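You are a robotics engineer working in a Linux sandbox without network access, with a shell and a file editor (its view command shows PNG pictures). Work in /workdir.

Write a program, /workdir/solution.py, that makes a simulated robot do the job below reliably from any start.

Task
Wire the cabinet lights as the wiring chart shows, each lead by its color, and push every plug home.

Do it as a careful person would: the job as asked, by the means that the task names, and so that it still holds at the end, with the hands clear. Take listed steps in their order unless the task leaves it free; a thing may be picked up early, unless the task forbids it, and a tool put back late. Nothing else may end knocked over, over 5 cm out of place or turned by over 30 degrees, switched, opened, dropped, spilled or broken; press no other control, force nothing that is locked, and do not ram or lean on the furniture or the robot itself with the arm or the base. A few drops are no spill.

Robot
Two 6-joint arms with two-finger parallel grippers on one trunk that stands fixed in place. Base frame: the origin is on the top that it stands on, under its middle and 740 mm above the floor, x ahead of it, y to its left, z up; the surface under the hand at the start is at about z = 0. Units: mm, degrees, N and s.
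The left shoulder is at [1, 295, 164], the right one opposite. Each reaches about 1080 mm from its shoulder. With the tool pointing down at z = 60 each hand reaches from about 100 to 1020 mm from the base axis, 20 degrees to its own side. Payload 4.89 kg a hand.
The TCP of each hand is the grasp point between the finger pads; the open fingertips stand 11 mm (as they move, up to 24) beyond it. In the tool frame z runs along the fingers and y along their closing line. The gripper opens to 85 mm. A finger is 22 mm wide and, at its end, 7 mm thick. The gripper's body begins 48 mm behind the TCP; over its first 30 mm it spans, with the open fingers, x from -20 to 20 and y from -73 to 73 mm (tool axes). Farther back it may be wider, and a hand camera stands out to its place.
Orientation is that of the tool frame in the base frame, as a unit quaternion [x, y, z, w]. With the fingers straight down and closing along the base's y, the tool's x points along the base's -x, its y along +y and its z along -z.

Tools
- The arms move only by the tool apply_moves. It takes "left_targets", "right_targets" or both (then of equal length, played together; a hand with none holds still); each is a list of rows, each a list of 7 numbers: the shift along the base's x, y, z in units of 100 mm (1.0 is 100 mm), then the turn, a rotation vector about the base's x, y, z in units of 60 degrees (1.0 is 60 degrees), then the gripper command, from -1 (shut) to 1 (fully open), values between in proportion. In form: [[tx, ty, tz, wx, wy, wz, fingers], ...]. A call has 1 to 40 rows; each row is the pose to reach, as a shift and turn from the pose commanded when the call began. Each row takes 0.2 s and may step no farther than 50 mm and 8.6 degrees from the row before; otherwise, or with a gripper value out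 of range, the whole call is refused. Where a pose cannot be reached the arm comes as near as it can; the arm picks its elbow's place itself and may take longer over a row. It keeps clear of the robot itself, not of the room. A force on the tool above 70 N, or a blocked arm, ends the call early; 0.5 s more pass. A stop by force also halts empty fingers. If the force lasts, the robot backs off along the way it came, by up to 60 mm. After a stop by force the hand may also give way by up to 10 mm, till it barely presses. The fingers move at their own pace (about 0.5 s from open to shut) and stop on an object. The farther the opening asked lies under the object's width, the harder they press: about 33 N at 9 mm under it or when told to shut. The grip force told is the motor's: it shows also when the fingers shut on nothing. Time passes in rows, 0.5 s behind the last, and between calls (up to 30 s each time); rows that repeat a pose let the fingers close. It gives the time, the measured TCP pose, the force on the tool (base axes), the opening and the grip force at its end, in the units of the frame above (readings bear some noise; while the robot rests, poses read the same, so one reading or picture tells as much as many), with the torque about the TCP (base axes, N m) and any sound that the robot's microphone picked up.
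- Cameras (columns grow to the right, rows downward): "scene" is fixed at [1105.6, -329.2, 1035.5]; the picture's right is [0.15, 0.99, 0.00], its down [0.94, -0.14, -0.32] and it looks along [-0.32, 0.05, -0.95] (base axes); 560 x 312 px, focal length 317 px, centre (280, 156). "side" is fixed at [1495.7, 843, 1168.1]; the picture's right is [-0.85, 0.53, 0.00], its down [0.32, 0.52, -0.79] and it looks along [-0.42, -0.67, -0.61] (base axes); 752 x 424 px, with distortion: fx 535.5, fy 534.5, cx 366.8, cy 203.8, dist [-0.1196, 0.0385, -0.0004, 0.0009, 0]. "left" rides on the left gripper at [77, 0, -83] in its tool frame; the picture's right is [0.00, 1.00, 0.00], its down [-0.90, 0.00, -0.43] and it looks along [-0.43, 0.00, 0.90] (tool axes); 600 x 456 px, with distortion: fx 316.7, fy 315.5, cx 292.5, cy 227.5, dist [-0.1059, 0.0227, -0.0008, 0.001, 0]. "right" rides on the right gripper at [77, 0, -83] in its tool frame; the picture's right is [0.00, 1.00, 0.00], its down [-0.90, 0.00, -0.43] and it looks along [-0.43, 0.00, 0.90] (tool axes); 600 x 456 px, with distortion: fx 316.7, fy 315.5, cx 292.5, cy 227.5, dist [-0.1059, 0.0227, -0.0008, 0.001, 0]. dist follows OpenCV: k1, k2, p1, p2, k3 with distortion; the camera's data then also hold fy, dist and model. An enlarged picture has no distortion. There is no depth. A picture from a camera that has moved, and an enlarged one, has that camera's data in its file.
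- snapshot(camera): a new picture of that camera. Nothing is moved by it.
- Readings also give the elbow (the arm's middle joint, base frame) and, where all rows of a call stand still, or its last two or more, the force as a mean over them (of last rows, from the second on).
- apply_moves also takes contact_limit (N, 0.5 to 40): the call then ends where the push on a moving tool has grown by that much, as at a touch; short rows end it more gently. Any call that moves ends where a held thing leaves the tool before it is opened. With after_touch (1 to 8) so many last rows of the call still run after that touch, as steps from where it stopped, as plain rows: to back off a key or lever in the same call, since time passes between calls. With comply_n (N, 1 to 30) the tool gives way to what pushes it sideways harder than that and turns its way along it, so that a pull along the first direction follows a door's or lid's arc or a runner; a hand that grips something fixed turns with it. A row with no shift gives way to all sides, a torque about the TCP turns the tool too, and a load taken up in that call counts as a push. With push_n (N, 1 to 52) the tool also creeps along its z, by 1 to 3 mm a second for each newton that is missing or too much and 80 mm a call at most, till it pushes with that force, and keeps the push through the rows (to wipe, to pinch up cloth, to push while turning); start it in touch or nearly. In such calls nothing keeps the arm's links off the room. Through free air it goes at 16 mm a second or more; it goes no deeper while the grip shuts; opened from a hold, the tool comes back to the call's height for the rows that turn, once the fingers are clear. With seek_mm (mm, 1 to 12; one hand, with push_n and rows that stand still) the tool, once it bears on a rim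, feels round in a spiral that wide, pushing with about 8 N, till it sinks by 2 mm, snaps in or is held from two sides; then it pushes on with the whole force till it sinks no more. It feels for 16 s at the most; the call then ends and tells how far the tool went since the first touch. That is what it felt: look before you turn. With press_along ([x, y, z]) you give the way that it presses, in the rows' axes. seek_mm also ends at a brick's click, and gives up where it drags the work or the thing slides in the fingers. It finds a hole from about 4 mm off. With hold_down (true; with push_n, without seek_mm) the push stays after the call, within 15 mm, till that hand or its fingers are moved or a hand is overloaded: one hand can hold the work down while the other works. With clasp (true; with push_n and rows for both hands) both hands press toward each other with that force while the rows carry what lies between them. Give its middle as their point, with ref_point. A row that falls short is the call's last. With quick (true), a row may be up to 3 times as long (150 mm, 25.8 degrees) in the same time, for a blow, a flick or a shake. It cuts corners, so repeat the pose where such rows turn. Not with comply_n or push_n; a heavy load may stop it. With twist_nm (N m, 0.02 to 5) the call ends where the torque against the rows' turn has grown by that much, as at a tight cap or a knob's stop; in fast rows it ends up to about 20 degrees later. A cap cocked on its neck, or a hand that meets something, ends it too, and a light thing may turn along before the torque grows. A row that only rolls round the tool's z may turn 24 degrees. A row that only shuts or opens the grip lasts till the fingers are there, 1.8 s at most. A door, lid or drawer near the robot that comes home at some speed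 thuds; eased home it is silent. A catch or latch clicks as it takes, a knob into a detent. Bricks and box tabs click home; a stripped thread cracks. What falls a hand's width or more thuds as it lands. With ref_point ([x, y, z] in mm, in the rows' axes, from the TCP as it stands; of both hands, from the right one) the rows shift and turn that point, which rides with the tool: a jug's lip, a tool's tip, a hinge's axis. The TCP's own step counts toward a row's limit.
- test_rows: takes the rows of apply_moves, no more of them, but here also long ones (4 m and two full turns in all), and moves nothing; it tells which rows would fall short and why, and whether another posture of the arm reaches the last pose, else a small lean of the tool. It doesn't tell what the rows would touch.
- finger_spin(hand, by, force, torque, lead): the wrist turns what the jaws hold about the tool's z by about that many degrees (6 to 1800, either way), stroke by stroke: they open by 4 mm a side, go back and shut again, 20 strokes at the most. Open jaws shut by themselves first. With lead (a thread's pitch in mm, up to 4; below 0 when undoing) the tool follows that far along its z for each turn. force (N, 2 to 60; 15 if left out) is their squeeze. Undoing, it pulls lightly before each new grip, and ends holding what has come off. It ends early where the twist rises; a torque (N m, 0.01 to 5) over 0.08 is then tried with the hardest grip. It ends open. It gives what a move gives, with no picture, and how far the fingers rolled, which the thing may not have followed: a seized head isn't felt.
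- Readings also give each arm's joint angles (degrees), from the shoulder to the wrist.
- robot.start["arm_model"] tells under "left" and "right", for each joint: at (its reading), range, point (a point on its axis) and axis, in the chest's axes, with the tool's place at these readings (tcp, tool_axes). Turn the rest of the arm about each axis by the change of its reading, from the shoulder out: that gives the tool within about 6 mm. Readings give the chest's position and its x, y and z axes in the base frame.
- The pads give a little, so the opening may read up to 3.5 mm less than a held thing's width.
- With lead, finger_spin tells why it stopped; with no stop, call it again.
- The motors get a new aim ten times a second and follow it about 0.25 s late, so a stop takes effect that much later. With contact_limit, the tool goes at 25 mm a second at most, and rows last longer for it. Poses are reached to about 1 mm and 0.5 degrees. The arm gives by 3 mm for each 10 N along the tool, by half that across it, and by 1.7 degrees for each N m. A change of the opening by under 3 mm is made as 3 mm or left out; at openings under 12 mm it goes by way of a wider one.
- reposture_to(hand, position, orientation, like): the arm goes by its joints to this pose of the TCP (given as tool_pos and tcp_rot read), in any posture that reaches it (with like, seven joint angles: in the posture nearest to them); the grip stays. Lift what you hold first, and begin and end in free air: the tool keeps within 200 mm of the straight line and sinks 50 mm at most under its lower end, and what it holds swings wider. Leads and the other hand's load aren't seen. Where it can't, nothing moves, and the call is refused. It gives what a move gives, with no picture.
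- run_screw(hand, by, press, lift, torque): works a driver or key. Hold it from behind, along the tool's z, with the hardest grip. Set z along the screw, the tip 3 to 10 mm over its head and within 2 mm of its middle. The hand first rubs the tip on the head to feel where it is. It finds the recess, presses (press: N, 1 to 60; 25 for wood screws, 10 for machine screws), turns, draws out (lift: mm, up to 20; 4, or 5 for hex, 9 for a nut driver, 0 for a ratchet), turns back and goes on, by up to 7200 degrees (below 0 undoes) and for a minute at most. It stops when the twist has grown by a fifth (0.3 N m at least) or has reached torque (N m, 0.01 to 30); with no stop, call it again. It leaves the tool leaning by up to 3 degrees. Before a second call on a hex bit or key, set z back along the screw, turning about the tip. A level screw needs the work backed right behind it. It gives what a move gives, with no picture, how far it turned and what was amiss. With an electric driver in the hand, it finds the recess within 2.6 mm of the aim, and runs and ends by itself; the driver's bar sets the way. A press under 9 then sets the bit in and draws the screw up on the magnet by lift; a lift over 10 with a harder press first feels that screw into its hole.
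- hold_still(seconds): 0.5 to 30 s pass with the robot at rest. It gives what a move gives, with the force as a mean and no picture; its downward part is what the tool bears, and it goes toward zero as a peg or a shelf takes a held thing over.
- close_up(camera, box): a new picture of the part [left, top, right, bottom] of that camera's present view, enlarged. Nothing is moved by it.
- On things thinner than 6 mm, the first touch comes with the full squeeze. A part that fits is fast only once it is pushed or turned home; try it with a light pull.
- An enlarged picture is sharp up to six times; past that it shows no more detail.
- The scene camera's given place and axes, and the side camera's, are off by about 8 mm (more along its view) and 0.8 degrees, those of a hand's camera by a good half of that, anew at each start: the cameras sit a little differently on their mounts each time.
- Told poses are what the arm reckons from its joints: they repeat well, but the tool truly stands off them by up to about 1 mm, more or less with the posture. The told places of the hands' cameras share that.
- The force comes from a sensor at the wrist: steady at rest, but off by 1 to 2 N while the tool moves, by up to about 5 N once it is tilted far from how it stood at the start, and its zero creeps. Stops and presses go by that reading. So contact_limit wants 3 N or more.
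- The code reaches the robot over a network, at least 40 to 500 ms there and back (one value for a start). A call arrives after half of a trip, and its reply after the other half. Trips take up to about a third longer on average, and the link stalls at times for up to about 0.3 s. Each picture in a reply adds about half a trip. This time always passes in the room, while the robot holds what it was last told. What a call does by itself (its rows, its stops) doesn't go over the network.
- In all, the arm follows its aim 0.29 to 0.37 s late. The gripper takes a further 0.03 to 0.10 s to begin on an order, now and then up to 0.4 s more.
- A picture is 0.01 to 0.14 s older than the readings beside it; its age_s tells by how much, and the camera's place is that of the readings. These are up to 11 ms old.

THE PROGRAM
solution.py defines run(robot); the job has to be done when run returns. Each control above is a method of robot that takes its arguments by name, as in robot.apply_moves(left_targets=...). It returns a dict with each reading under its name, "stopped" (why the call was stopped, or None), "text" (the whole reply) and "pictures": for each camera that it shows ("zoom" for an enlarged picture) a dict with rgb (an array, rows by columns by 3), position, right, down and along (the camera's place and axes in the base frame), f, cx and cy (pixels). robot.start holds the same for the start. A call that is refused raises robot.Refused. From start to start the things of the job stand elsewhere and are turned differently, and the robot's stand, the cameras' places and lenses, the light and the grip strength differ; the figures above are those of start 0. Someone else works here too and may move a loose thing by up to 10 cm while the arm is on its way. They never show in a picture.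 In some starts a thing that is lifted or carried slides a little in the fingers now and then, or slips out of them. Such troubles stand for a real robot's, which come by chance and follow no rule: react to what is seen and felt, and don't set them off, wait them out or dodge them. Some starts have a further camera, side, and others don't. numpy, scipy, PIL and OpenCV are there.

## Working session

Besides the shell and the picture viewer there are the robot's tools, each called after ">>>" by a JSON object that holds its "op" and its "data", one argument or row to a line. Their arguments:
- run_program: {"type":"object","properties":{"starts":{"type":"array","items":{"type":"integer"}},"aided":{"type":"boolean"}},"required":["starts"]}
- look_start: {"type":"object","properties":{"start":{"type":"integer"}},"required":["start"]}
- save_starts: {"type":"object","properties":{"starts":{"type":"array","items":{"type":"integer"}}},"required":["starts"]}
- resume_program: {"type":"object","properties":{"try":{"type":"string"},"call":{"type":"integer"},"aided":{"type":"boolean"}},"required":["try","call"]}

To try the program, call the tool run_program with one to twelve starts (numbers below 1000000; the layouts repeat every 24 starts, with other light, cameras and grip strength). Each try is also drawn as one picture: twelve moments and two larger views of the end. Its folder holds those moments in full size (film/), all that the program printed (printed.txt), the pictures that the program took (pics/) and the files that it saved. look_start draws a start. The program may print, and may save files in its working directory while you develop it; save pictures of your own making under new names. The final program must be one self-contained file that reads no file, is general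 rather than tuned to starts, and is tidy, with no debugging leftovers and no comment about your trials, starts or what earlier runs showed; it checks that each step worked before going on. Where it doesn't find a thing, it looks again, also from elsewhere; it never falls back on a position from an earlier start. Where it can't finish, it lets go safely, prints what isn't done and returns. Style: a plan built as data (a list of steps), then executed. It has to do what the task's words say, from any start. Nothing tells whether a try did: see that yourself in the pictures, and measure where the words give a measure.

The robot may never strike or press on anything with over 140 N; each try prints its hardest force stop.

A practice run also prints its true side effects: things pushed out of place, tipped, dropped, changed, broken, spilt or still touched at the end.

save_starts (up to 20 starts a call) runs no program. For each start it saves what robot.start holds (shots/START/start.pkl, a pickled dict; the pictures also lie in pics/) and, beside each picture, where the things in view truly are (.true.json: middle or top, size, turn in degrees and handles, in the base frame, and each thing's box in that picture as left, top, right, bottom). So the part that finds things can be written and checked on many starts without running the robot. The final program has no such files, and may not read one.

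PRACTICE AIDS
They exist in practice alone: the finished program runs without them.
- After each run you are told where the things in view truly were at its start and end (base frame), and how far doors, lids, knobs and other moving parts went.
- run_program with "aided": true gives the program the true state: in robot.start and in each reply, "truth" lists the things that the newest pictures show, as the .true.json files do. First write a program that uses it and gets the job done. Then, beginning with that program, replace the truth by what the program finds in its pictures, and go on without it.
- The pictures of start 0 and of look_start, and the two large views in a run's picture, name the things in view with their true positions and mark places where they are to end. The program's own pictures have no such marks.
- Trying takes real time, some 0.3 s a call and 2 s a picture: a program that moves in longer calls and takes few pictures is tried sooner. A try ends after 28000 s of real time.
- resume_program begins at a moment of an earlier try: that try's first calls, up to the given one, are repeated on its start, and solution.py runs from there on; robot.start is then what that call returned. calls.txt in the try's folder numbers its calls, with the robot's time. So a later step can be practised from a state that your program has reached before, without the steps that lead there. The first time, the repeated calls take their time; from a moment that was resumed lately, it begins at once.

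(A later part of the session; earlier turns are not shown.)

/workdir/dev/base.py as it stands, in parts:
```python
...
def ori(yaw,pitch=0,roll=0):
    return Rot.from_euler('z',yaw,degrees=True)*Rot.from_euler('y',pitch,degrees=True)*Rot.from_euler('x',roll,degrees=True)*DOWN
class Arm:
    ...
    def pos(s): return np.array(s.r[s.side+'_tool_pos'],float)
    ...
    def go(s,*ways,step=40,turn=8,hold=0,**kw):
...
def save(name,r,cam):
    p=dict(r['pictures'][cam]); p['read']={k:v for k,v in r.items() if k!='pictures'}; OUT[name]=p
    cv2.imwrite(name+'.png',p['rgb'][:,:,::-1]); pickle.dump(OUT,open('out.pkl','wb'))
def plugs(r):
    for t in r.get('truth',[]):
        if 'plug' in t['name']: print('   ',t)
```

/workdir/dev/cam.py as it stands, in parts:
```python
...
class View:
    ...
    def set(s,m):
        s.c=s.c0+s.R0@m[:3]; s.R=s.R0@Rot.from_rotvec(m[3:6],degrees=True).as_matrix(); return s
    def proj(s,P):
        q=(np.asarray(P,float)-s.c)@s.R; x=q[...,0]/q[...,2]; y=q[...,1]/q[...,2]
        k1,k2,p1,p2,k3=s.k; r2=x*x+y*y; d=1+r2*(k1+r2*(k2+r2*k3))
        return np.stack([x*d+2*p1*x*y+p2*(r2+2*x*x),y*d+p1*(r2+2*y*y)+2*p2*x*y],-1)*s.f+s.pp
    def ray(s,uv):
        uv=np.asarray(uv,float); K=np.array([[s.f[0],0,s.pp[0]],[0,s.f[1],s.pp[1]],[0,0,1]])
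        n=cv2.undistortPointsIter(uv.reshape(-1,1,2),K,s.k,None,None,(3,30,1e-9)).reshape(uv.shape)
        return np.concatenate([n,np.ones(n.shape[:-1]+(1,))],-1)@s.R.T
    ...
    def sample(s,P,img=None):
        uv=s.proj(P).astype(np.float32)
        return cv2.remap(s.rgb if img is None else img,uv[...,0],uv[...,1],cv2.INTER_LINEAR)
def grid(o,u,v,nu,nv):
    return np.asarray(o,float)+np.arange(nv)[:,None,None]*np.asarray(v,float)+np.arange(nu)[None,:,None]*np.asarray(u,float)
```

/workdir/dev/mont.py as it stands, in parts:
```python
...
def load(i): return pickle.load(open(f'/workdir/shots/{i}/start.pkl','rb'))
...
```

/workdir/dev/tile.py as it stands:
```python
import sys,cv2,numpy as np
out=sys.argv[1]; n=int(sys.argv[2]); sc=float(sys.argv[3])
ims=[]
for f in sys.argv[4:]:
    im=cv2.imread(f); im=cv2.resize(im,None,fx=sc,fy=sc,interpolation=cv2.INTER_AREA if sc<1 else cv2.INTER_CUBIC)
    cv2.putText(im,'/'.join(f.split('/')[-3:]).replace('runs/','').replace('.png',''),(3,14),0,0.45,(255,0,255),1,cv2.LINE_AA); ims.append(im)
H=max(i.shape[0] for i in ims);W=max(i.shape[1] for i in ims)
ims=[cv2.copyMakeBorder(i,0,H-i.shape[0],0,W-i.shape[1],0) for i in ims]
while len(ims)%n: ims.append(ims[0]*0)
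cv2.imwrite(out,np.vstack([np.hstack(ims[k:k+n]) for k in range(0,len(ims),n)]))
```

View /workdir/dev/t.png

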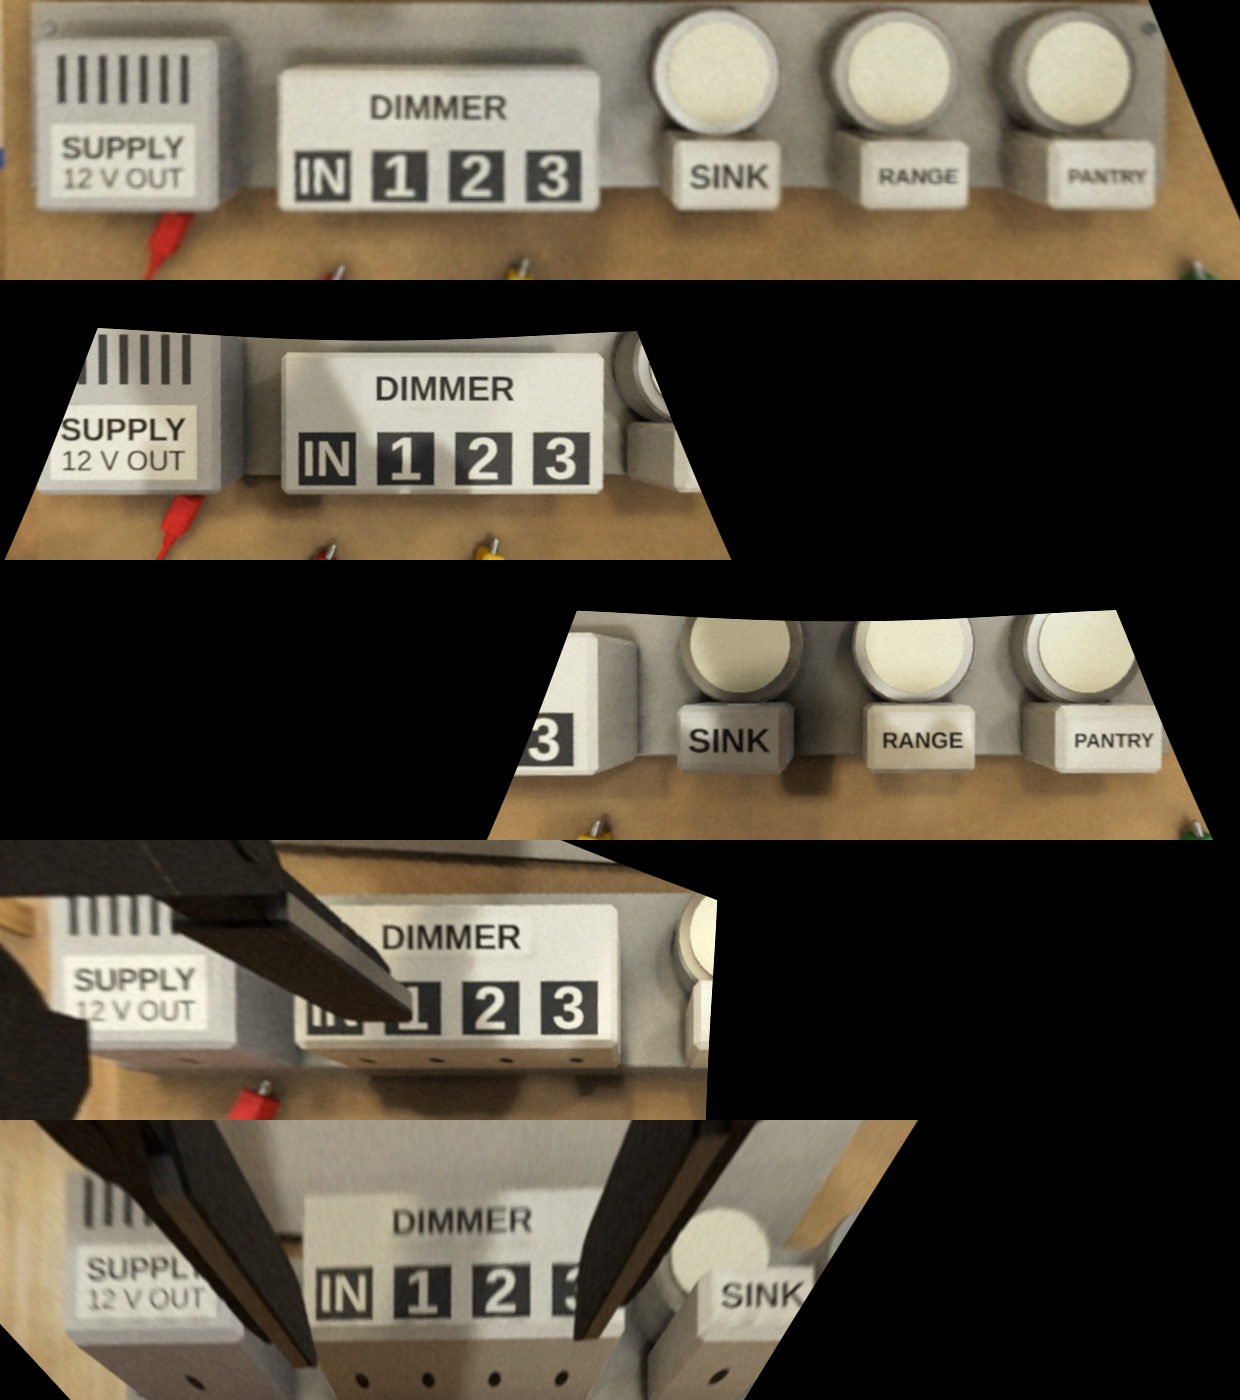

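```bash
cd /workdir/dev; cat > g3.py <<'E'
from cam import *
from scipy.ndimage import map_coordinates, gaussian_filter1d
O=pickle.load(open('../runs/005_start0/out.pkl','rb'))
V={k:View(p) for k,p in O.items() if len(k)==3}
for v in V.values(): v.g=v.rgb.astype(np.float32).mean(2)
def squares(v,z):
    res=0.5
    G=grid([620,-600,z],[0,res,0],[res,0,0],int(260/res),int(100/res)); g=v.sample(G,v.g)
    bg=cv2.morphologyEx(g,cv2.MORPH_CLOSE,np.ones((81,81),np.uint8))
    m=((g<0.45*bg)).astype(np.uint8)
    out=[]
    for c in cv2.findContours(m,cv2.RETR_LIST,cv2.CHAIN_APPROX_NONE)[0]:
        (x,y),(w,h),a=cv2.minAreaRect(c)
        if 46<w<66 and 46<h<66 and cv2.contourArea(cv2.convexHull(c))>0.9*w*h:
            out.append(G[int(y),int(x)])
    return out
def refine(v,c,z,hw=14,hh=13):
    # edges
    pts=[]
    for n,t,h,l in [((1,0),(0,1),hh,hw),((0,1),(1,0),hw,hh),((-1,0),(0,1),hh,hw),((0,-1),(1,0),hw,hh)]:
        n=np.array([*n,0.]);t=np.array([*t,0.]); e=[]
        for s in np.linspace(-l+3,l-3,9):
            d=np.arange(-2,3.01,0.1); P=np.array([c[0],c[1],z])+t*s+n*(h+d[:,None])
            uv=v.proj(P); pr=map_coordinates(v.g,[uv[:,1],uv[:,0]],order=3)
            gr=gaussian_filter1d(pr,4,order=1); i=gr.argmax()
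            e.append(P[i])
        pts.append(np.array(e))
    lines=[]
    for e in pts:
        vx,vy,x0,y0=cv2.fitLine(e[:,:2].astype(np.float32),cv2.DIST_HUBER,0,.01,.01).ravel(); lines.append(np.cross([x0,y0,1],[x0+vx*10,y0+vy*10,1]))
    cs=[np.cross(lines[i],lines[(i+1)%4]) for i in range(4)]
    return v.proj(np.array([[q[0]/q[2],q[1]/q[2],z] for q in cs]))
obs=[]
for k,v in V.items():
    for c in squares(v,45.4):
        i=int(round((c[1]+533)/39))
        obs.append((k,i,refine(v,c,45.4)))
print([(k,i) for k,i,_ in obs])
SG=np.array([[1,1],[-1,1],[-1,-1],[1,-1]])
def model(x,i):
    cx,cy,z,yaw,pitch,hh,hw=x[6:13]
    R=Rot.from_euler('z',yaw,degrees=True).as_matrix()
    return np.array([cx,cy,z])+np.c_[SG*[hh,hw]+[0,(i-1.5)*pitch],np.zeros(4)]@R.T
def res(x):
    for v in V.values(): v.set(x[:6])
    return np.concatenate([(V[k].proj(model(x,i))-uv).ravel() for k,i,uv in obs])
x=least_squares(res,np.r_[np.zeros(6),668,-476,45,0,39,13,14],loss='soft_l1',f_scale=.5).x
for it in range(2):
    res(x); obs=[(k,i,refine(V[k],model(x,i).mean(0),x[8],x[12],x[11])) for k,i,_ in obs]
    r=least_squares(res,x,loss='soft_l1',f_scale=.5); x=r.x
    print(x.round(2),np.std(r.fun),np.median(abs(r.fun)))
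for (k,i,uv),e in zip(obs,res(x).reshape(-1,4,2)): print(k,i,e.mean(0).round(2),e.std().round(2))
pickle.dump(x,open('x0.pkl','wb'))
def rect(v,z,res=0.5):
    G=grid([580,-700,z],[0,res,0],[res,0,0],int(620/res),int(140/res)); return v.sample(G)
def face(v,x0,res=0.5):
    G=grid([x0,-700,60],[0,res,0],[0,0,-res],int(620/res),int(70/res)); return v.sample(G)
cv2.imwrite('t.png',np.vstack([rect(V[k],x[8]) for k in ['v00','v02','v04']]+[face(V[k],x[6]+17) for k in ['v09','v10','v11','v12','v13','v14']])[:,:,::-1])
E
python3 g3.py
```

```text
[('v00', 3), ('v00', 2), ('v00', 1), ('v00', 0), ('v01', 0), ('v01', 3), ('v01', 2), ('v01', 1), ('v02', 3), ('v02', 2), ('v02', 1), ('v02', 0), ('v03', 3), ('v03', 2), ('v03', 1), ('v03', 0), ('v06', 2), ('v06', 3), ('v07', 3), ('v07', 2), ('v08', 0), ('v09', 2), ('v10', 0), ('v10', 1), ('v10', 2), ('v13', 1), ('v13', 2), ('v15', 3), ('v15', 1), ('v15', 0), ('v16', 1), ('v16', 0), ('v17', 3), ('v17', 1), ('v17', 0)]
[ 3.1400e+00  3.4600e+00 -3.9300e+00 -4.9000e-01  5.5000e-01  2.7000e-01
  6.7139e+02 -4.7422e+02  5.5340e+01 -5.0000e-02  3.8010e+01  1.2840e+01
  1.3830e+01] 0.4086646639478289 0.19919987952718543
[ 3.1500e+00  3.4500e+00 -3.9200e+00 -4.9000e-01  5.5000e-01  2.7000e-01
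  6.7139e+02 -4.7422e+02  5.5330e+01 -5.0000e-02  3.8010e+01  1.2840e+01
  1.3830e+01] 0.4085809090262021 0.18713536928767383
v00 3 [-0.04  0.2 ] 0.22
v00 2 [-0.03  0.24] 0.24
v00 1 [-0.14  0.25] 0.28
v00 0 [-0.22  0.39] 0.44
v01 0 [ 0.19 -0.03] 0.18
v01 3 [-0.   -0.09] 0.15
v01 2 [ 0.13 -0.1 ] 0.23
v01 1 [ 0.17 -0.03] 0.21
v02 3 [-0.37  0.35] 0.37
v02 2 [-0.16  0.25] 0.23
v02 1 [0.   0.48] 0.27
v02 0 [0.1  0.34] 0.17
v03 3 [0.14 0.27] 0.08
v03 2 [0.07 0.32] 0.15
v03 1 [0.07 0.41] 0.23
v03 0 [-0.   0.4] 0.24
v06 2 [ 0.3 -0.3] 0.39
v06 3 [ 0.31 -0.26] 0.38
v07 3 [-0.17 -0.25] 0.15
v07 2 [-0.11 -0.26] 0.12
v08 0 [-0.23  0.12] 0.18
v09 2 [ 1.55 -0.23] 0.89
v10 0 [-0.31  0.04] 0.21
v10 1 [-0.06 -0.19] 0.1
v10 2 [ 0.05 -0.32] 0.24
v13 1 [-0.17  0.25] 0.24
v13 2 [0.05 0.13] 0.16
v15 3 [ 0.05 -1.07] 0.96
v15 1 [ 0.1  -0.12] 0.2
v15 0 [-0.1  -0.11] 0.1
v16 1 [ 0.09 -0.28] 0.24
v16 0 [-0.08 -0.13] 0.13
v17 3 [ 0.03 -1.13] 0.95
v17 1 [ 0.1  -0.18] 0.21
v17 0 [-0.12 -0.13] 0.13
```

View /workdir/dev/t.png

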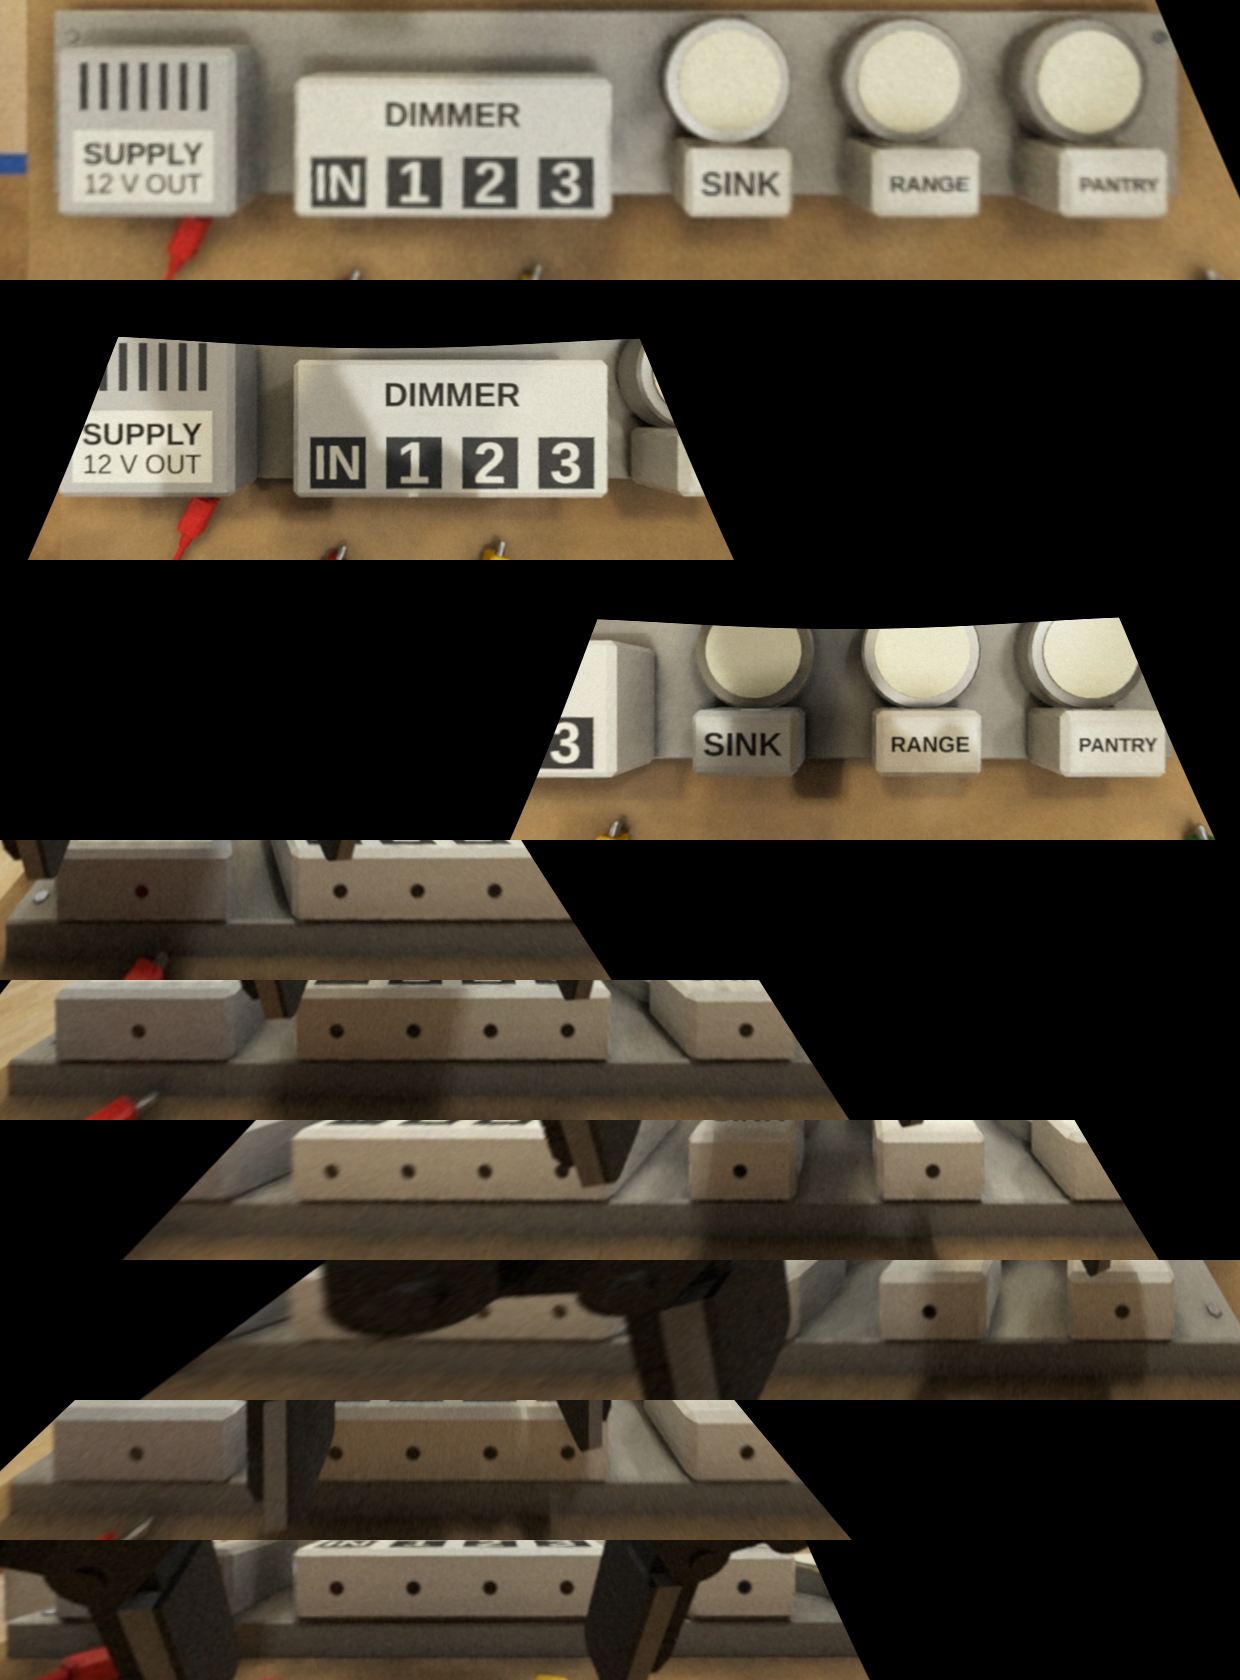

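```bash
cd /workdir/dev; cat > g4.py <<'E'
from cam import *
np.set_printoptions(suppress=True,precision=2,linewidth=150)
O=pickle.load(open('../runs/005_start0/out.pkl','rb'))
x=pickle.load(open('x0.pkl','rb'))
V={k:View(p).set(x[:6]) for k,p in O.items() if len(k)==3}
for v in V.values(): v.g=v.rgb.astype(np.float32).mean(2)
ys=[-631,-531.5,-493.5,-455.3,-417,-329,-234.5,-139.5]
def hole(v,y,x0=689.4,z=36):
    res=.25;G=grid([x0,y-8,z+8],[0,res,0],[0,0,-res],65,65); g=v.sample(G,v.g)
    if g.min()<=0: return None
    bg=np.median(g); w=cv2.GaussianBlur(g,(0,0),4); j,i=np.unravel_index(w[14:-14,14:-14].argmin(),(37,37)); j+=14;i+=14
    lo=w[j,i]
    if lo>0.6*bg: return None
    n,lab=cv2.connectedComponents((cv2.GaussianBlur(g,(0,0),1)<(lo+bg)/2).astype(np.uint8)); m=lab==lab[j,i]
    dia=2*np.sqrt(m.sum()/np.pi)*res
    if not 5<dia<8: return None
    return v.proj(G[m].mean(0)),dia
for y in ys:
    ob=[(k,hole(V[k],y)) for k in ['v06','v07','v08','v09','v10','v11','v12','v13','v14']]
    ob=[(k,o) for k,o in ob if o]
    if len(ob)<2:
        k,o=ob[0]; d=V[k].ray(o[0]); P=V[k].c+d*(689.4-V[k].c[0])/d[0]; print(P,P-x[6:9],k); continue
    r=least_squares(lambda P:np.concatenate([V[k].proj(P)-o[0] for k,o in ob]),[689,y,35],loss='soft_l1',f_scale=.3)
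    print(r.x,r.x-x[6:9],[(k,round(o[1],1)) for k,o in ob],r.fun)
# plug
O4=pickle.load(open('../runs/004_start0/out.pkl','rb'))
v=View(O4['e2']).set(x[:6]); print(v.c,{k:p for k,p in O4['e2'].items() if k in('f','cx','cy')})
a=np.radians(-16);u=np.array([np.cos(a),np.sin(a),0]);w=np.array([-np.sin(a),np.cos(a),0])
ims=[]
for z in (14,12,7):
    G=grid(np.array([754,-435,z])-35*u-15*w,w*.1,u*.1,300,700); im=v.sample(G)
    for t in range(0,700,50): cv2.line(im,(0,t),(20,t),(255,255,255),1); cv2.putText(im,str(t//10-35),(22,t+4),0,.4,(255,255,255))
    for t in range(0,300,50): cv2.line(im,(t,0),(t,20),(255,255,255),1)
    ims.append(im)
v=V['v07']
for z in (14,7):
    G=grid(np.array([754,-435,z])-35*u-15*w,w*.1,u*.1,300,700); im=v.sample(G)
    for t in range(0,700,50): cv2.line(im,(0,t),(20,t),(255,255,255),1); cv2.putText(im,str(t//10-35),(22,t+4),0,.4,(255,255,255))
    ims.append(im)
cv2.imwrite('t.png',np.hstack(ims)[:,:,::-1])
E
python3 g4.py
```

```text
[ 690.23 -628.84   36.01] [  18.84 -154.63  -19.32] [('v08', np.float64(6.5)), ('v09', np.float64(6.4)), ('v10', np.float64(6.6)), ('v13', np.float64(6.7)), ('v14', np.float64(7.4))] [ 0.49  0.19 -0.24  0.19 -0.2   0.05 -0.08  0.23  2.55 -1.95]
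[ 690.18 -531.1    36.13] [ 18.79 -56.88 -19.2 ] [('v07', np.float64(6.9)), ('v08', np.float64(6.6)), ('v09', np.float64(6.8)), ('v10', np.float64(6.8)), ('v11', np.float64(6.5)), ('v14', np.float64(6.7))] [ 0.27  0.14  0.29 -0.06  0.36  0.21 -0.16  0.16 -0.06  0.27 -0.3  -0.46]
[ 690.39 -493.09   36.39] [ 19.   -18.87 -18.95] [('v06', np.float64(6.6)), ('v07', np.float64(6.6)), ('v09', np.float64(6.8)), ('v10', np.float64(6.8)), ('v11', np.float64(6.6)), ('v13', np.float64(6.8)), ('v14', np.float64(6.7))] [ 1.38 -8.45  0.61  0.03  0.3   0.19 -0.14  0.13  0.13  0.41 -0.02  0.19 -0.25 -0.38]
[ 690.52 -455.11   36.51] [ 19.12  19.1  -18.83] [('v07', np.float64(6.8)), ('v09', np.float64(6.8)), ('v10', np.float64(6.7)), ('v11', np.float64(6.7)), ('v13', np.float64(6.7)), ('v14', np.float64(6.7))] [ 0.58 -0.12  0.34  0.12 -0.18  0.11  0.12  0.44  0.02  0.01 -0.14 -0.3 ]
[ 690.07 -417.1    36.27] [ 18.68  57.12 -19.07] [('v06', np.float64(7.2)), ('v07', np.float64(6.7)), ('v10', np.float64(6.7)), ('v12', np.float64(6.4)), ('v13', np.float64(6.8)), ('v14', np.float64(6.7))] [ 0.42  0.25  0.05 -0.31 -0.    0.06 -0.03  0.12  0.02  0.26  0.08 -0.68]
[ 690.26 -328.96   36.46] [ 18.86 145.26 -18.87] [('v06', np.float64(6.5)), ('v10', np.float64(6.8)), ('v11', np.float64(6.6)), ('v13', np.float64(6.7)), ('v14', np.float64(6.6))] [ 0.63  0.33  0.04 -0.07 -0.88  0.31 -0.17  0.09  0.26 -0.76]
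[ 690.03 -234.42   35.99] [ 18.64 239.79 -19.35] [('v06', np.float64(6.7)), ('v11', np.float64(6.8)), ('v12', np.float64(6.5))] [ 0.13 -0.03  0.11  0.18 -0.13 -0.06]
[ 689.4  -139.34   35.4 ] [ 18.01 334.88 -19.93] v12
[ 688.33 -412.55  147.42] {'f': 1419.3, 'cx': 288.6, 'cy': 260.6}
```

View /workdir/dev/t.png

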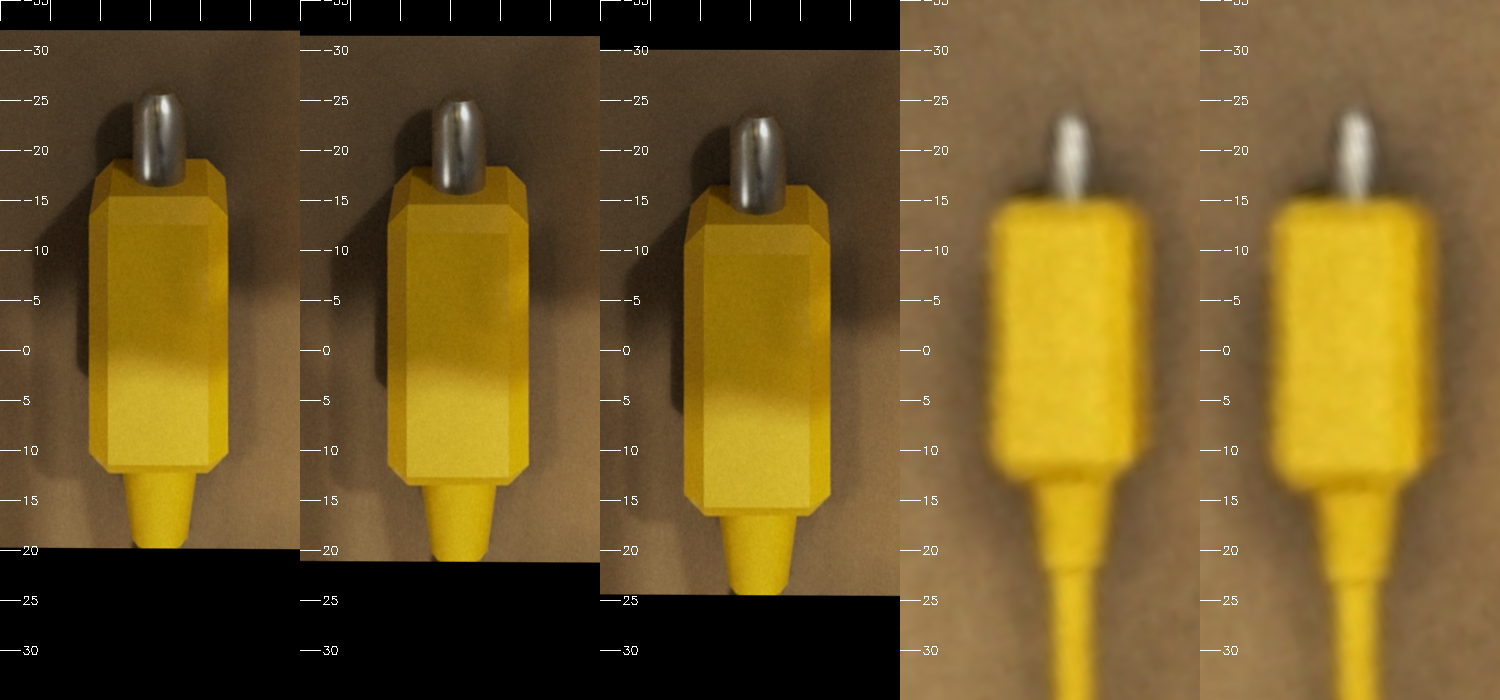

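```bash
cd /workdir; cat > dev/e3.py <<'E'
def run(robot):
    a=Arm(robot); k=[0]
    def snap(*boxes):
        r=robot.snapshot(camera='right'); save('v%02d'%k[0],r,'right'); plugs(r)
        for j,b in enumerate(boxes): save('v%02d_%d'%(k[0],j),robot.close_up(camera='right',box=b),'zoom')
        k[0]+=1
    u=np.array([np.cos(np.radians(-16)),np.sin(np.radians(-16)),0])
    g=np.array([754,-434.5,0])+3*u
    Z=np.array([0,0,1.])
    a.go(([620,-455,330],ori(0)),([720,-455,300],ori(0),26),(g+60*Z,ori(-16)),(g+32*Z,))
    snap([200,190,360,312])
    r=a.go((g+15*Z,),step=2,contact_limit=5); print(r['text'][:300])
    z=a.pos()[2]
    a.go((g+(z+2)*Z,),hold=1)
    r=a.go((None,None,0),hold=3)
    snap([200,190,360,312])
    a.go((g+80*Z,),([760,-493.1,80],ori(0)))
    snap([200,190,360,312])
    zz=36.2+(z+2-7)
    a.go(([690.2+10+17+6,-493.1,zz],),hold=2)
    snap([200,150,360,272])
    for d in [2,1,0,-1,-2,-3,-4,-5,-6,-7,-8,-9,-10,-11,-12,-13,-14]:
        r=a.go(([690.2+10+17+d,-493.1,zz],),hold=2)
        print(d,[l for l in r['text'].split('\n') if not l.startswith(('left','right','chest','time'))])
        if r['right_contact_force'][0]>35: break
    snap([200,150,360,272])
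    a.go((None,None,24),hold=3)
    a.go((a.p+60*Z,))
    snap([200,100,360,222])
    save('s',robot.close_up(camera='side',box=[280,140,430,250]),'zoom')
E
cat dev/base.py dev/e3.py > solution.py
```

```text
(no output)
```

>>> {"op": "run_program", "data": {
  "starts": [0],
  "aided": true
}}

```text
start 0: the program ran to its end; ended at 52 s after 38 calls; force stops 0; side effects: none; picture: runs/006_start0/film.png
truly, at the start (base frame, mm): red light lead middle [834.0, -633.0, 3.0]; red plug middle [714.0, -628.0, 7.0], turned 64.0 degrees; red plug middle [756.0, -542.0, 7.0], turned 64.0 degrees; yellow light lead middle [873.0, -419.0, 3.0]; yellow plug middle [754.0, -435.0, 7.0], turned 74.0 degrees; yellow plug middle [781.0, -342.0, 7.0], turned 74.0 degrees; blue light lead middle [916.0, -250.0, 3.0]; blue plug middle [798.0, -267.0, 7.0], turned 74.0 degrees; blue plug middle [824.0, -174.0, 7.0], turned 74.0 degrees; green light lead middle [844.0, 41.0, 3.0]; green plug middle [756.0, -38.0, 7.0], turned 109.0 degrees; green plug middle [723.0, 52.0, 7.0], turned 109.0 degrees; wiring chart middle [459.0, -456.0, 133.0], turned 86.0 degrees; contents label middle [660.0, 195.0, 75.0], turned 90.0 degrees; label feeder middle [634.0, 195.0, 38.0], turned 90.0 degrees; shelf pin tub middle [755.0, 135.0, 17.0], turned 90.0 degrees
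truly, at the end (base frame, mm): red light lead middle [834.0, -633.0, 3.0]; red plug middle [714.0, -628.0, 7.0], turned 64.0 degrees; red plug middle [756.0, -542.0, 7.0], turned 64.0 degrees; yellow light lead middle [842.0, -449.0, 11.0]; yellow plug middle [704.0, -494.0, 36.0], turned 90.0 degrees; yellow plug middle [780.0, -343.0, 7.0], turned 68.0 degrees; blue light lead middle [916.0, -250.0, 3.0]; blue plug middle [798.0, -267.0, 7.0], turned 74.0 degrees; blue plug middle [824.0, -174.0, 7.0], turned 74.0 degrees; green light lead middle [844.0, 41.0, 3.0]; green plug middle [756.0, -38.0, 7.0], turned 109.0 degrees; green plug middle [723.0, 52.0, 7.0], turned 109.0 degrees; wiring chart middle [459.0, -456.0, 133.0], turned 86.0 degrees; contents label middle [660.0, 195.0, 75.0], turned 90.0 degrees; label feeder middle [634.0, 195.0, 38.0], turned 90.0 degrees; shelf pin tub middle [755.0, 135.0, 17.0], turned 90.0 degrees
48.0], 'yaw': 64.0, 'tilt': 90, 'foot_top_z': [0.0, 14.0]}
    {'name': 'red plug', 'centre': [756.0, -542.0, 7.0], 'size': [14.0, 14.0, 48.0], 'yaw': 64.0, 'tilt': 90, 'foot_top_z': [0.0, 14.0]}
    {'name': 'yellow plug', 'centre': [704.0, -494.0, 36.0], 'size': [14.0, 14.0, 48.0], 'yaw': 90.0, 'tilt': 90, 'foot_top_z': [29.0, 43.0]}
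    {'name': 'yellow plug', 'centre': [780.0, -343.0, 7.0], 'size': [14.0, 14.0, 48.0], 'yaw': 68.0, 'tilt': 90, 'foot_top_z': [0.0, 14.0]}
    {'name': 'blue plug', 'centre': [798.0, -267.0, 7.0], 'size': [14.0, 14.0, 48.0], 'yaw': 74.0, 'tilt': 90, 'foot_top_z': [0.0, 14.0]}
    {'name': 'blue plug', 'centre': [824.0, -174.0, 7.0], 'size': [14.0, 14.0, 48.0], 'yaw': 74.0, 'tilt': 90, 'foot_top_z': [0.0, 14.0]}
    {'name': 'green plug', 'centre': [756.0, -38.0, 7.0], 'size': [14.0, 14.0, 48.0], 'yaw': 109.0, 'tilt': 90, 'foot_top_z': [0.0, 14.0]}
    {'name': 'green plug', 'centre': [723.0, 52.0, 7.0], 'size': [14.0, 14.0, 48.0], 'yaw': 109.0, 'tilt': 90, 'foot_top_z': [0.0, 14.0]}
t 49.0 pos [ 707.4 -494.2   55. ] err [ 4.2 -1.1 -0.1] [ 0.   -0.57 -0.23] F [0.2, -0.5, 0.2] M [0.09, 0.02, -0.01] open 24.1 0.1 j [-18.5, 31.1, 0.0, 95.3, 126.9, 89.8, -18.3] []
t 50.4 pos [ 703.4 -493.5  115.4] err [ 0.2 -0.4  0.3] [ 0.   -0.   -0.23] F [0.0, 0.0, -0.5] M [0.0, -0.01, -0.02] open 24.1 0.1 j [-18.5, 26.4, 0.0, 92.1, 118.5, 90.0, -18.3] []
    {'name': 'red plug', 'centre': [714.0, -628.0, 7.0], 'size': [14.0, 14.0, 48.0], 'yaw': 64.0, 'tilt': 90, 'foot_top_z': [0.0, 14.0]}
    {'name': 'red plug', 'centre': [756.0, -542.0, 7.0], 'size': [14.0, 14.0, 48.0], 'yaw': 64.0, 'tilt': 90, 'foot_top_z': [0.0, 14.0]}
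    {'name': 'yellow plug', 'centre': [704.0, -494.0, 36.0], 'size': [14.0, 14.0, 48.0], 'yaw': 90.0, 'tilt': 90, 'foot_top_z': [29.0, 43.0]}
    {'name': 'yellow plug', 'centre': [780.0, -343.0, 7.0], 'size': [14.0, 14.0, 48.0], 'yaw': 68.0, 'tilt': 90, 'foot_top_z': [0.0, 14.0]}
    {'name': 'blue plug', 'centre': [798.0, -267.0, 7.0], 'size': [14.0, 14.0, 48.0], 'yaw': 74.0, 'tilt': 90, 'foot_top_z': [0.0, 14.0]}
    {'name': 'blue plug', 'centre': [824.0, -174.0, 7.0], 'size': [14.0, 14.0, 48.0], 'yaw': 74.0, 'tilt': 90, 'foot_top_z': [0.0, 14.0]}
    {'name': 'green plug', 'centre': [756.0, -38.0, 7.0], 'size': [14.0, 14.0, 48.0], 'yaw': 109.0, 'tilt': 90, 'foot_top_z': [0.0, 14.0]}
    {'name': 'green plug', 'centre': [723.0, 52.0, 7.0], 'size': [14.0, 14.0, 48.0], 'yaw': 109.0, 'tilt': 90, 'foot_top_z': [0.0, 14.0]}
```

```bash
cd /workdir; grep -v "'red\|'blue\|'green" runs/006_start0/printed.txt | sed 's/ j \[.*//' | cut -c1-220; python3 dev/tile.py dev/t.png 4 0.75 runs/006_start0/v0[0-5]_0.png runs/006_start0/v0[1-5].png runs/006_start0/s.png
```

```text
t 3.7 pos [ 756.8 -435.    32.1] err [-0.1  0.3  0.1] [-0.03 -0.23  0.13] F [0.2, -0.4, 0.2] M [0.05, 0.01, 0.01] open 26.0 0.0
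    {'name': 'yellow plug', 'centre': [754.0, -435.0, 7.0], 'size': [14.0, 14.0, 48.0], 'yaw': 74.0, 'tilt': 90, 'foot_top_z': [0.0, 14.0]}
    {'name': 'yellow plug', 'centre': [781.0, -342.0, 7.0], 'size': [14.0, 14.0, 48.0], 'yaw': 74.0, 'tilt': 90, 'foot_top_z': [0.0, 14.0]}
STOPPED stopped in row 7 (right hand): the force on the tool changed by as much as was asked; the commanded pose now lies on the row's line, as far along as the tool got
t 7.2 pos [ 756.6 -435.    23.9] err [0. 0. 0.] [0. 0. 0.] F [-0.1, -0.3, 1.2] M [0.03, -0.03, 0.01] open 26.0 0.0
time_s: 7.2
left_tool_pos: [560.0, 37.6, 344.0]
left_tcp_rot: [0.0, 1.0, -0.001, 0.0]
left_contact_force: [0.0, 0.0, -0.1]
left_moment: [0.0, 0.0, 0.0]
left_opening: 85.1
left_gripper_force: 0.1
left_joint angles: [25.1, 16.8, 0.0, 71.0, 87.8, 90.0, 25.1]
left_elbow: [168.0, 361.0, 570.9]
right_tool
t 8.6 pos [ 757.5 -435.3   25.9] err [0.6 0.  0. ] [-0.02 -0.11  0.  ] F [-0.5, -0.2, -0.5] M [0.04, -0.09, -0.02] open 26.0 0.0
t 10.6 pos [ 757.5 -435.3   25.8] err [ 0.6  0.  -0.1] [-0.02 -0.11  0.  ] F [-0.4, -0.2, -0.2] M [0.04, -0.06, -0.02] open 14.0 33.4
    {'name': 'yellow plug', 'centre': [755.0, -434.0, 7.0], 'size': [14.0, 14.0, 48.0], 'yaw': 74.0, 'tilt': 90, 'foot_top_z': [0.0, 14.0]}
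    {'name': 'yellow plug', 'centre': [781.0, -342.0, 7.0], 'size': [14.0, 14.0, 48.0], 'yaw': 74.0, 'tilt': 90, 'foot_top_z': [0.0, 14.0]}
t 13.6 pos [ 759.8 -493.5   79.6] err [-0.2 -0.4 -0.4] [ 0.11  0.23 -0.34] F [-0.3, 0.2, -0.3] M [-0.03, -0.05, -0.01] open 14.0 33.0
    {'name': 'yellow plug', 'centre': [757.0, -493.0, 61.0], 'size': [14.0, 14.0, 48.0], 'yaw': 90.0, 'tilt': 90, 'foot_top_z': [54.0, 68.0]}
    {'name': 'yellow plug', 'centre': [781.0, -342.0, 7.0], 'size': [14.0, 14.0, 48.0], 'yaw': 74.0, 'tilt': 90, 'foot_top_z': [0.0, 14.0]}
t 16.5 pos [ 723.4 -493.5   54.9] err [ 0.2 -0.4 -0.2] [ 0.11  0.11 -0.34] F [0.4, 0.0, 0.3] M [0.01, 0.05, 0.0] open 14.0 33.4
    {'name': 'yellow plug', 'centre': [720.0, -493.0, 36.0], 'size': [14.0, 14.0, 48.0], 'yaw': 90.0, 'tilt': 90, 'foot_top_z': [29.0, 43.0]}
    {'name': 'yellow plug', 'centre': [781.0, -342.0, 7.0], 'size': [14.0, 14.0, 48.0], 'yaw': 72.0, 'tilt': 90, 'foot_top_z': [0.0, 14.0]}
t 19.2 pos [ 719.5 -494.    54.8] err [ 0.3 -0.9 -0.3] [ 0.11  0.11 -0.34] F [0.7, 0.4, 0.0] M [-0.04, 0.09, -0.01] open 14.0 33.2
2 []
t 20.9 pos [ 718.4 -493.6   54.7] err [ 0.2 -0.5 -0.4] [ 0.11  0.11 -0.34] F [0.2, 0.3, -0.1] M [-0.03, 0.01, 0.01] open 14.0 32.9
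1 []
t 22.5 pos [ 717.4 -493.5   54.7] err [ 0.2 -0.4 -0.4] [ 0.11  0.11 -0.34] F [0.7, -0.2, -0.2] M [0.04, 0.08, 0.0] open 14.0 32.6
0 []
t 24.1 pos [ 717.  -494.    54.5] err [ 0.8 -0.9 -0.6] [ 0.   -0.   -0.23] F [2.2, -1.7, -0.8] M [-0.05, 0.0, 0.04] open 14.0 32.8
-1 []
t 25.8 pos [ 716.3 -494.4   54.3] err [ 1.1 -1.3 -0.8] [ 0.    0.11 -0.23] F [2.2, -1.1, 0.0] M [-0.02, -0.01, 0.03] open 14.0 32.7
-2 []
t 27.4 pos [ 715.1 -494.1   54.6] err [ 0.9 -1.  -0.5] [ 0.   -0.11 -0.23] F [4.4, -1.6, -0.8] M [0.0, -0.06, 0.05] open 14.0 33.7
-3 []
t 29.1 pos [ 714.5 -494.3   54.6] err [ 1.3 -1.2 -0.5] [ 0.   -0.23 -0.23] F [5.5, -1.6, -1.0] M [0.0, -0.13, 0.04] open 14.0 33.1
-4 []
t 30.7 pos [ 714.3 -494.3   54.6] err [ 2.1 -1.2 -0.5] [ 0.   -0.23 -0.23] F [7.0, -1.3, -1.5] M [-0.05, -0.12, 0.03] open 14.0 33.2
-5 []
t 32.3 pos [ 713.2 -494.2   54.7] err [ 2.  -1.1 -0.4] [ 0.   -0.34 -0.23] F [7.5, -1.7, -2.2] M [-0.04, -0.12, 0.04] open 14.0 32.9
-6 []
t 34.0 pos [ 712.8 -494.2   54.7] err [ 2.6 -1.1 -0.4] [ 0.   -0.34 -0.23] F [9.2, -1.5, -2.4] M [-0.04, -0.17, 0.02] open 14.0 32.8
-7 []
t 35.6 pos [ 712.1 -494.    54.8] err [ 2.9 -0.9 -0.3] [ 0.   -0.57 -0.23] F [10.6, -1.5, -3.4] M [-0.05, -0.25, 0.04] open 14.0 32.7
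-8 []
t 37.2 pos [ 711.8 -494.    54.9] err [ 3.6 -0.9 -0.2] [ 0.   -0.69 -0.23] F [13.1, -2.2, -3.4] M [-0.02, -0.27, 0.04] open 14.0 31.9
-9 []
t 38.9 pos [ 711.1 -494.2   54.8] err [ 3.9 -1.1 -0.3] [ 0.   -0.92 -0.23] F [15.8, -2.3, -3.8] M [-0.07, -0.34, 0.06] open 14.0 32.6
-10 []
t 40.5 pos [ 708.5 -494.1   54.7] err [ 2.3 -1.  -0.4] [ 0.   -0.46 -0.23] F [9.1, -2.6, -3.1] M [0.0, -0.23, 0.05] open 14.0 32.1
-11 ['heard: snap']
t 42.1 pos [ 707.9 -494.1   54.7] err [ 2.7 -1.  -0.4] [ 0.   -0.46 -0.23] F [9.3, -1.9, -2.5] M [0.04, -0.19, 0.03] open 14.0 32.8
-12 []
t 43.8 pos [ 707.4 -494.2   55. ] err [ 3.2 -1.1 -0.1] [ 0.   -0.57 -0.23] F [12.0, -1.9, -2.8] M [0.01, -0.26, 0.04] open 14.0 32.7
-13 []
t 45.4 pos [ 707.4 -494.2   55. ] err [ 4.2 -1.1 -0.1] [ 0.   -0.57 -0.23] F [14.0, -2.1, -3.4] M [0.03, -0.25, 0.05] open 14.0 32.5
-14 []
    {'name': 'yellow plug', 'centre': [704.0, -494.0, 36.0], 'size': [14.0, 14.0, 48.0], 'yaw': 90.0, 'tilt': 90, 'foot_top_z': [29.0, 43.0]}
    {'name': 'yellow plug', 'centre': [780.0, -343.0, 7.0], 'size': [14.0, 14.0, 48.0], 'yaw': 68.0, 'tilt': 90, 'foot_top_z': [0.0, 14.0]}
t 49.0 pos [ 707.4 -494.2   55. ] err [ 4.2 -1.1 -0.1] [ 0.   -0.57 -0.23] F [0.2, -0.5, 0.2] M [0.09, 0.02, -0.01] open 24.1 0.1
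t 50.4 pos [ 703.4 -493.5  115.4] err [ 0.2 -0.4  0.3] [ 0.   -0.   -0.23] F [0.0, 0.0, -0.5] M [0.0, -0.01, -0.02] open 24.1 0.1
    {'name': 'yellow plug', 'centre': [704.0, -494.0, 36.0], 'size': [14.0, 14.0, 48.0], 'yaw': 90.0, 'tilt': 90, 'foot_top_z': [29.0, 43.0]}
    {'name': 'yellow plug', 'centre': [780.0, -343.0, 7.0], 'size': [14.0, 14.0, 48.0], 'yaw': 68.0, 'tilt': 90, 'foot_top_z': [0.0, 14.0]}
```

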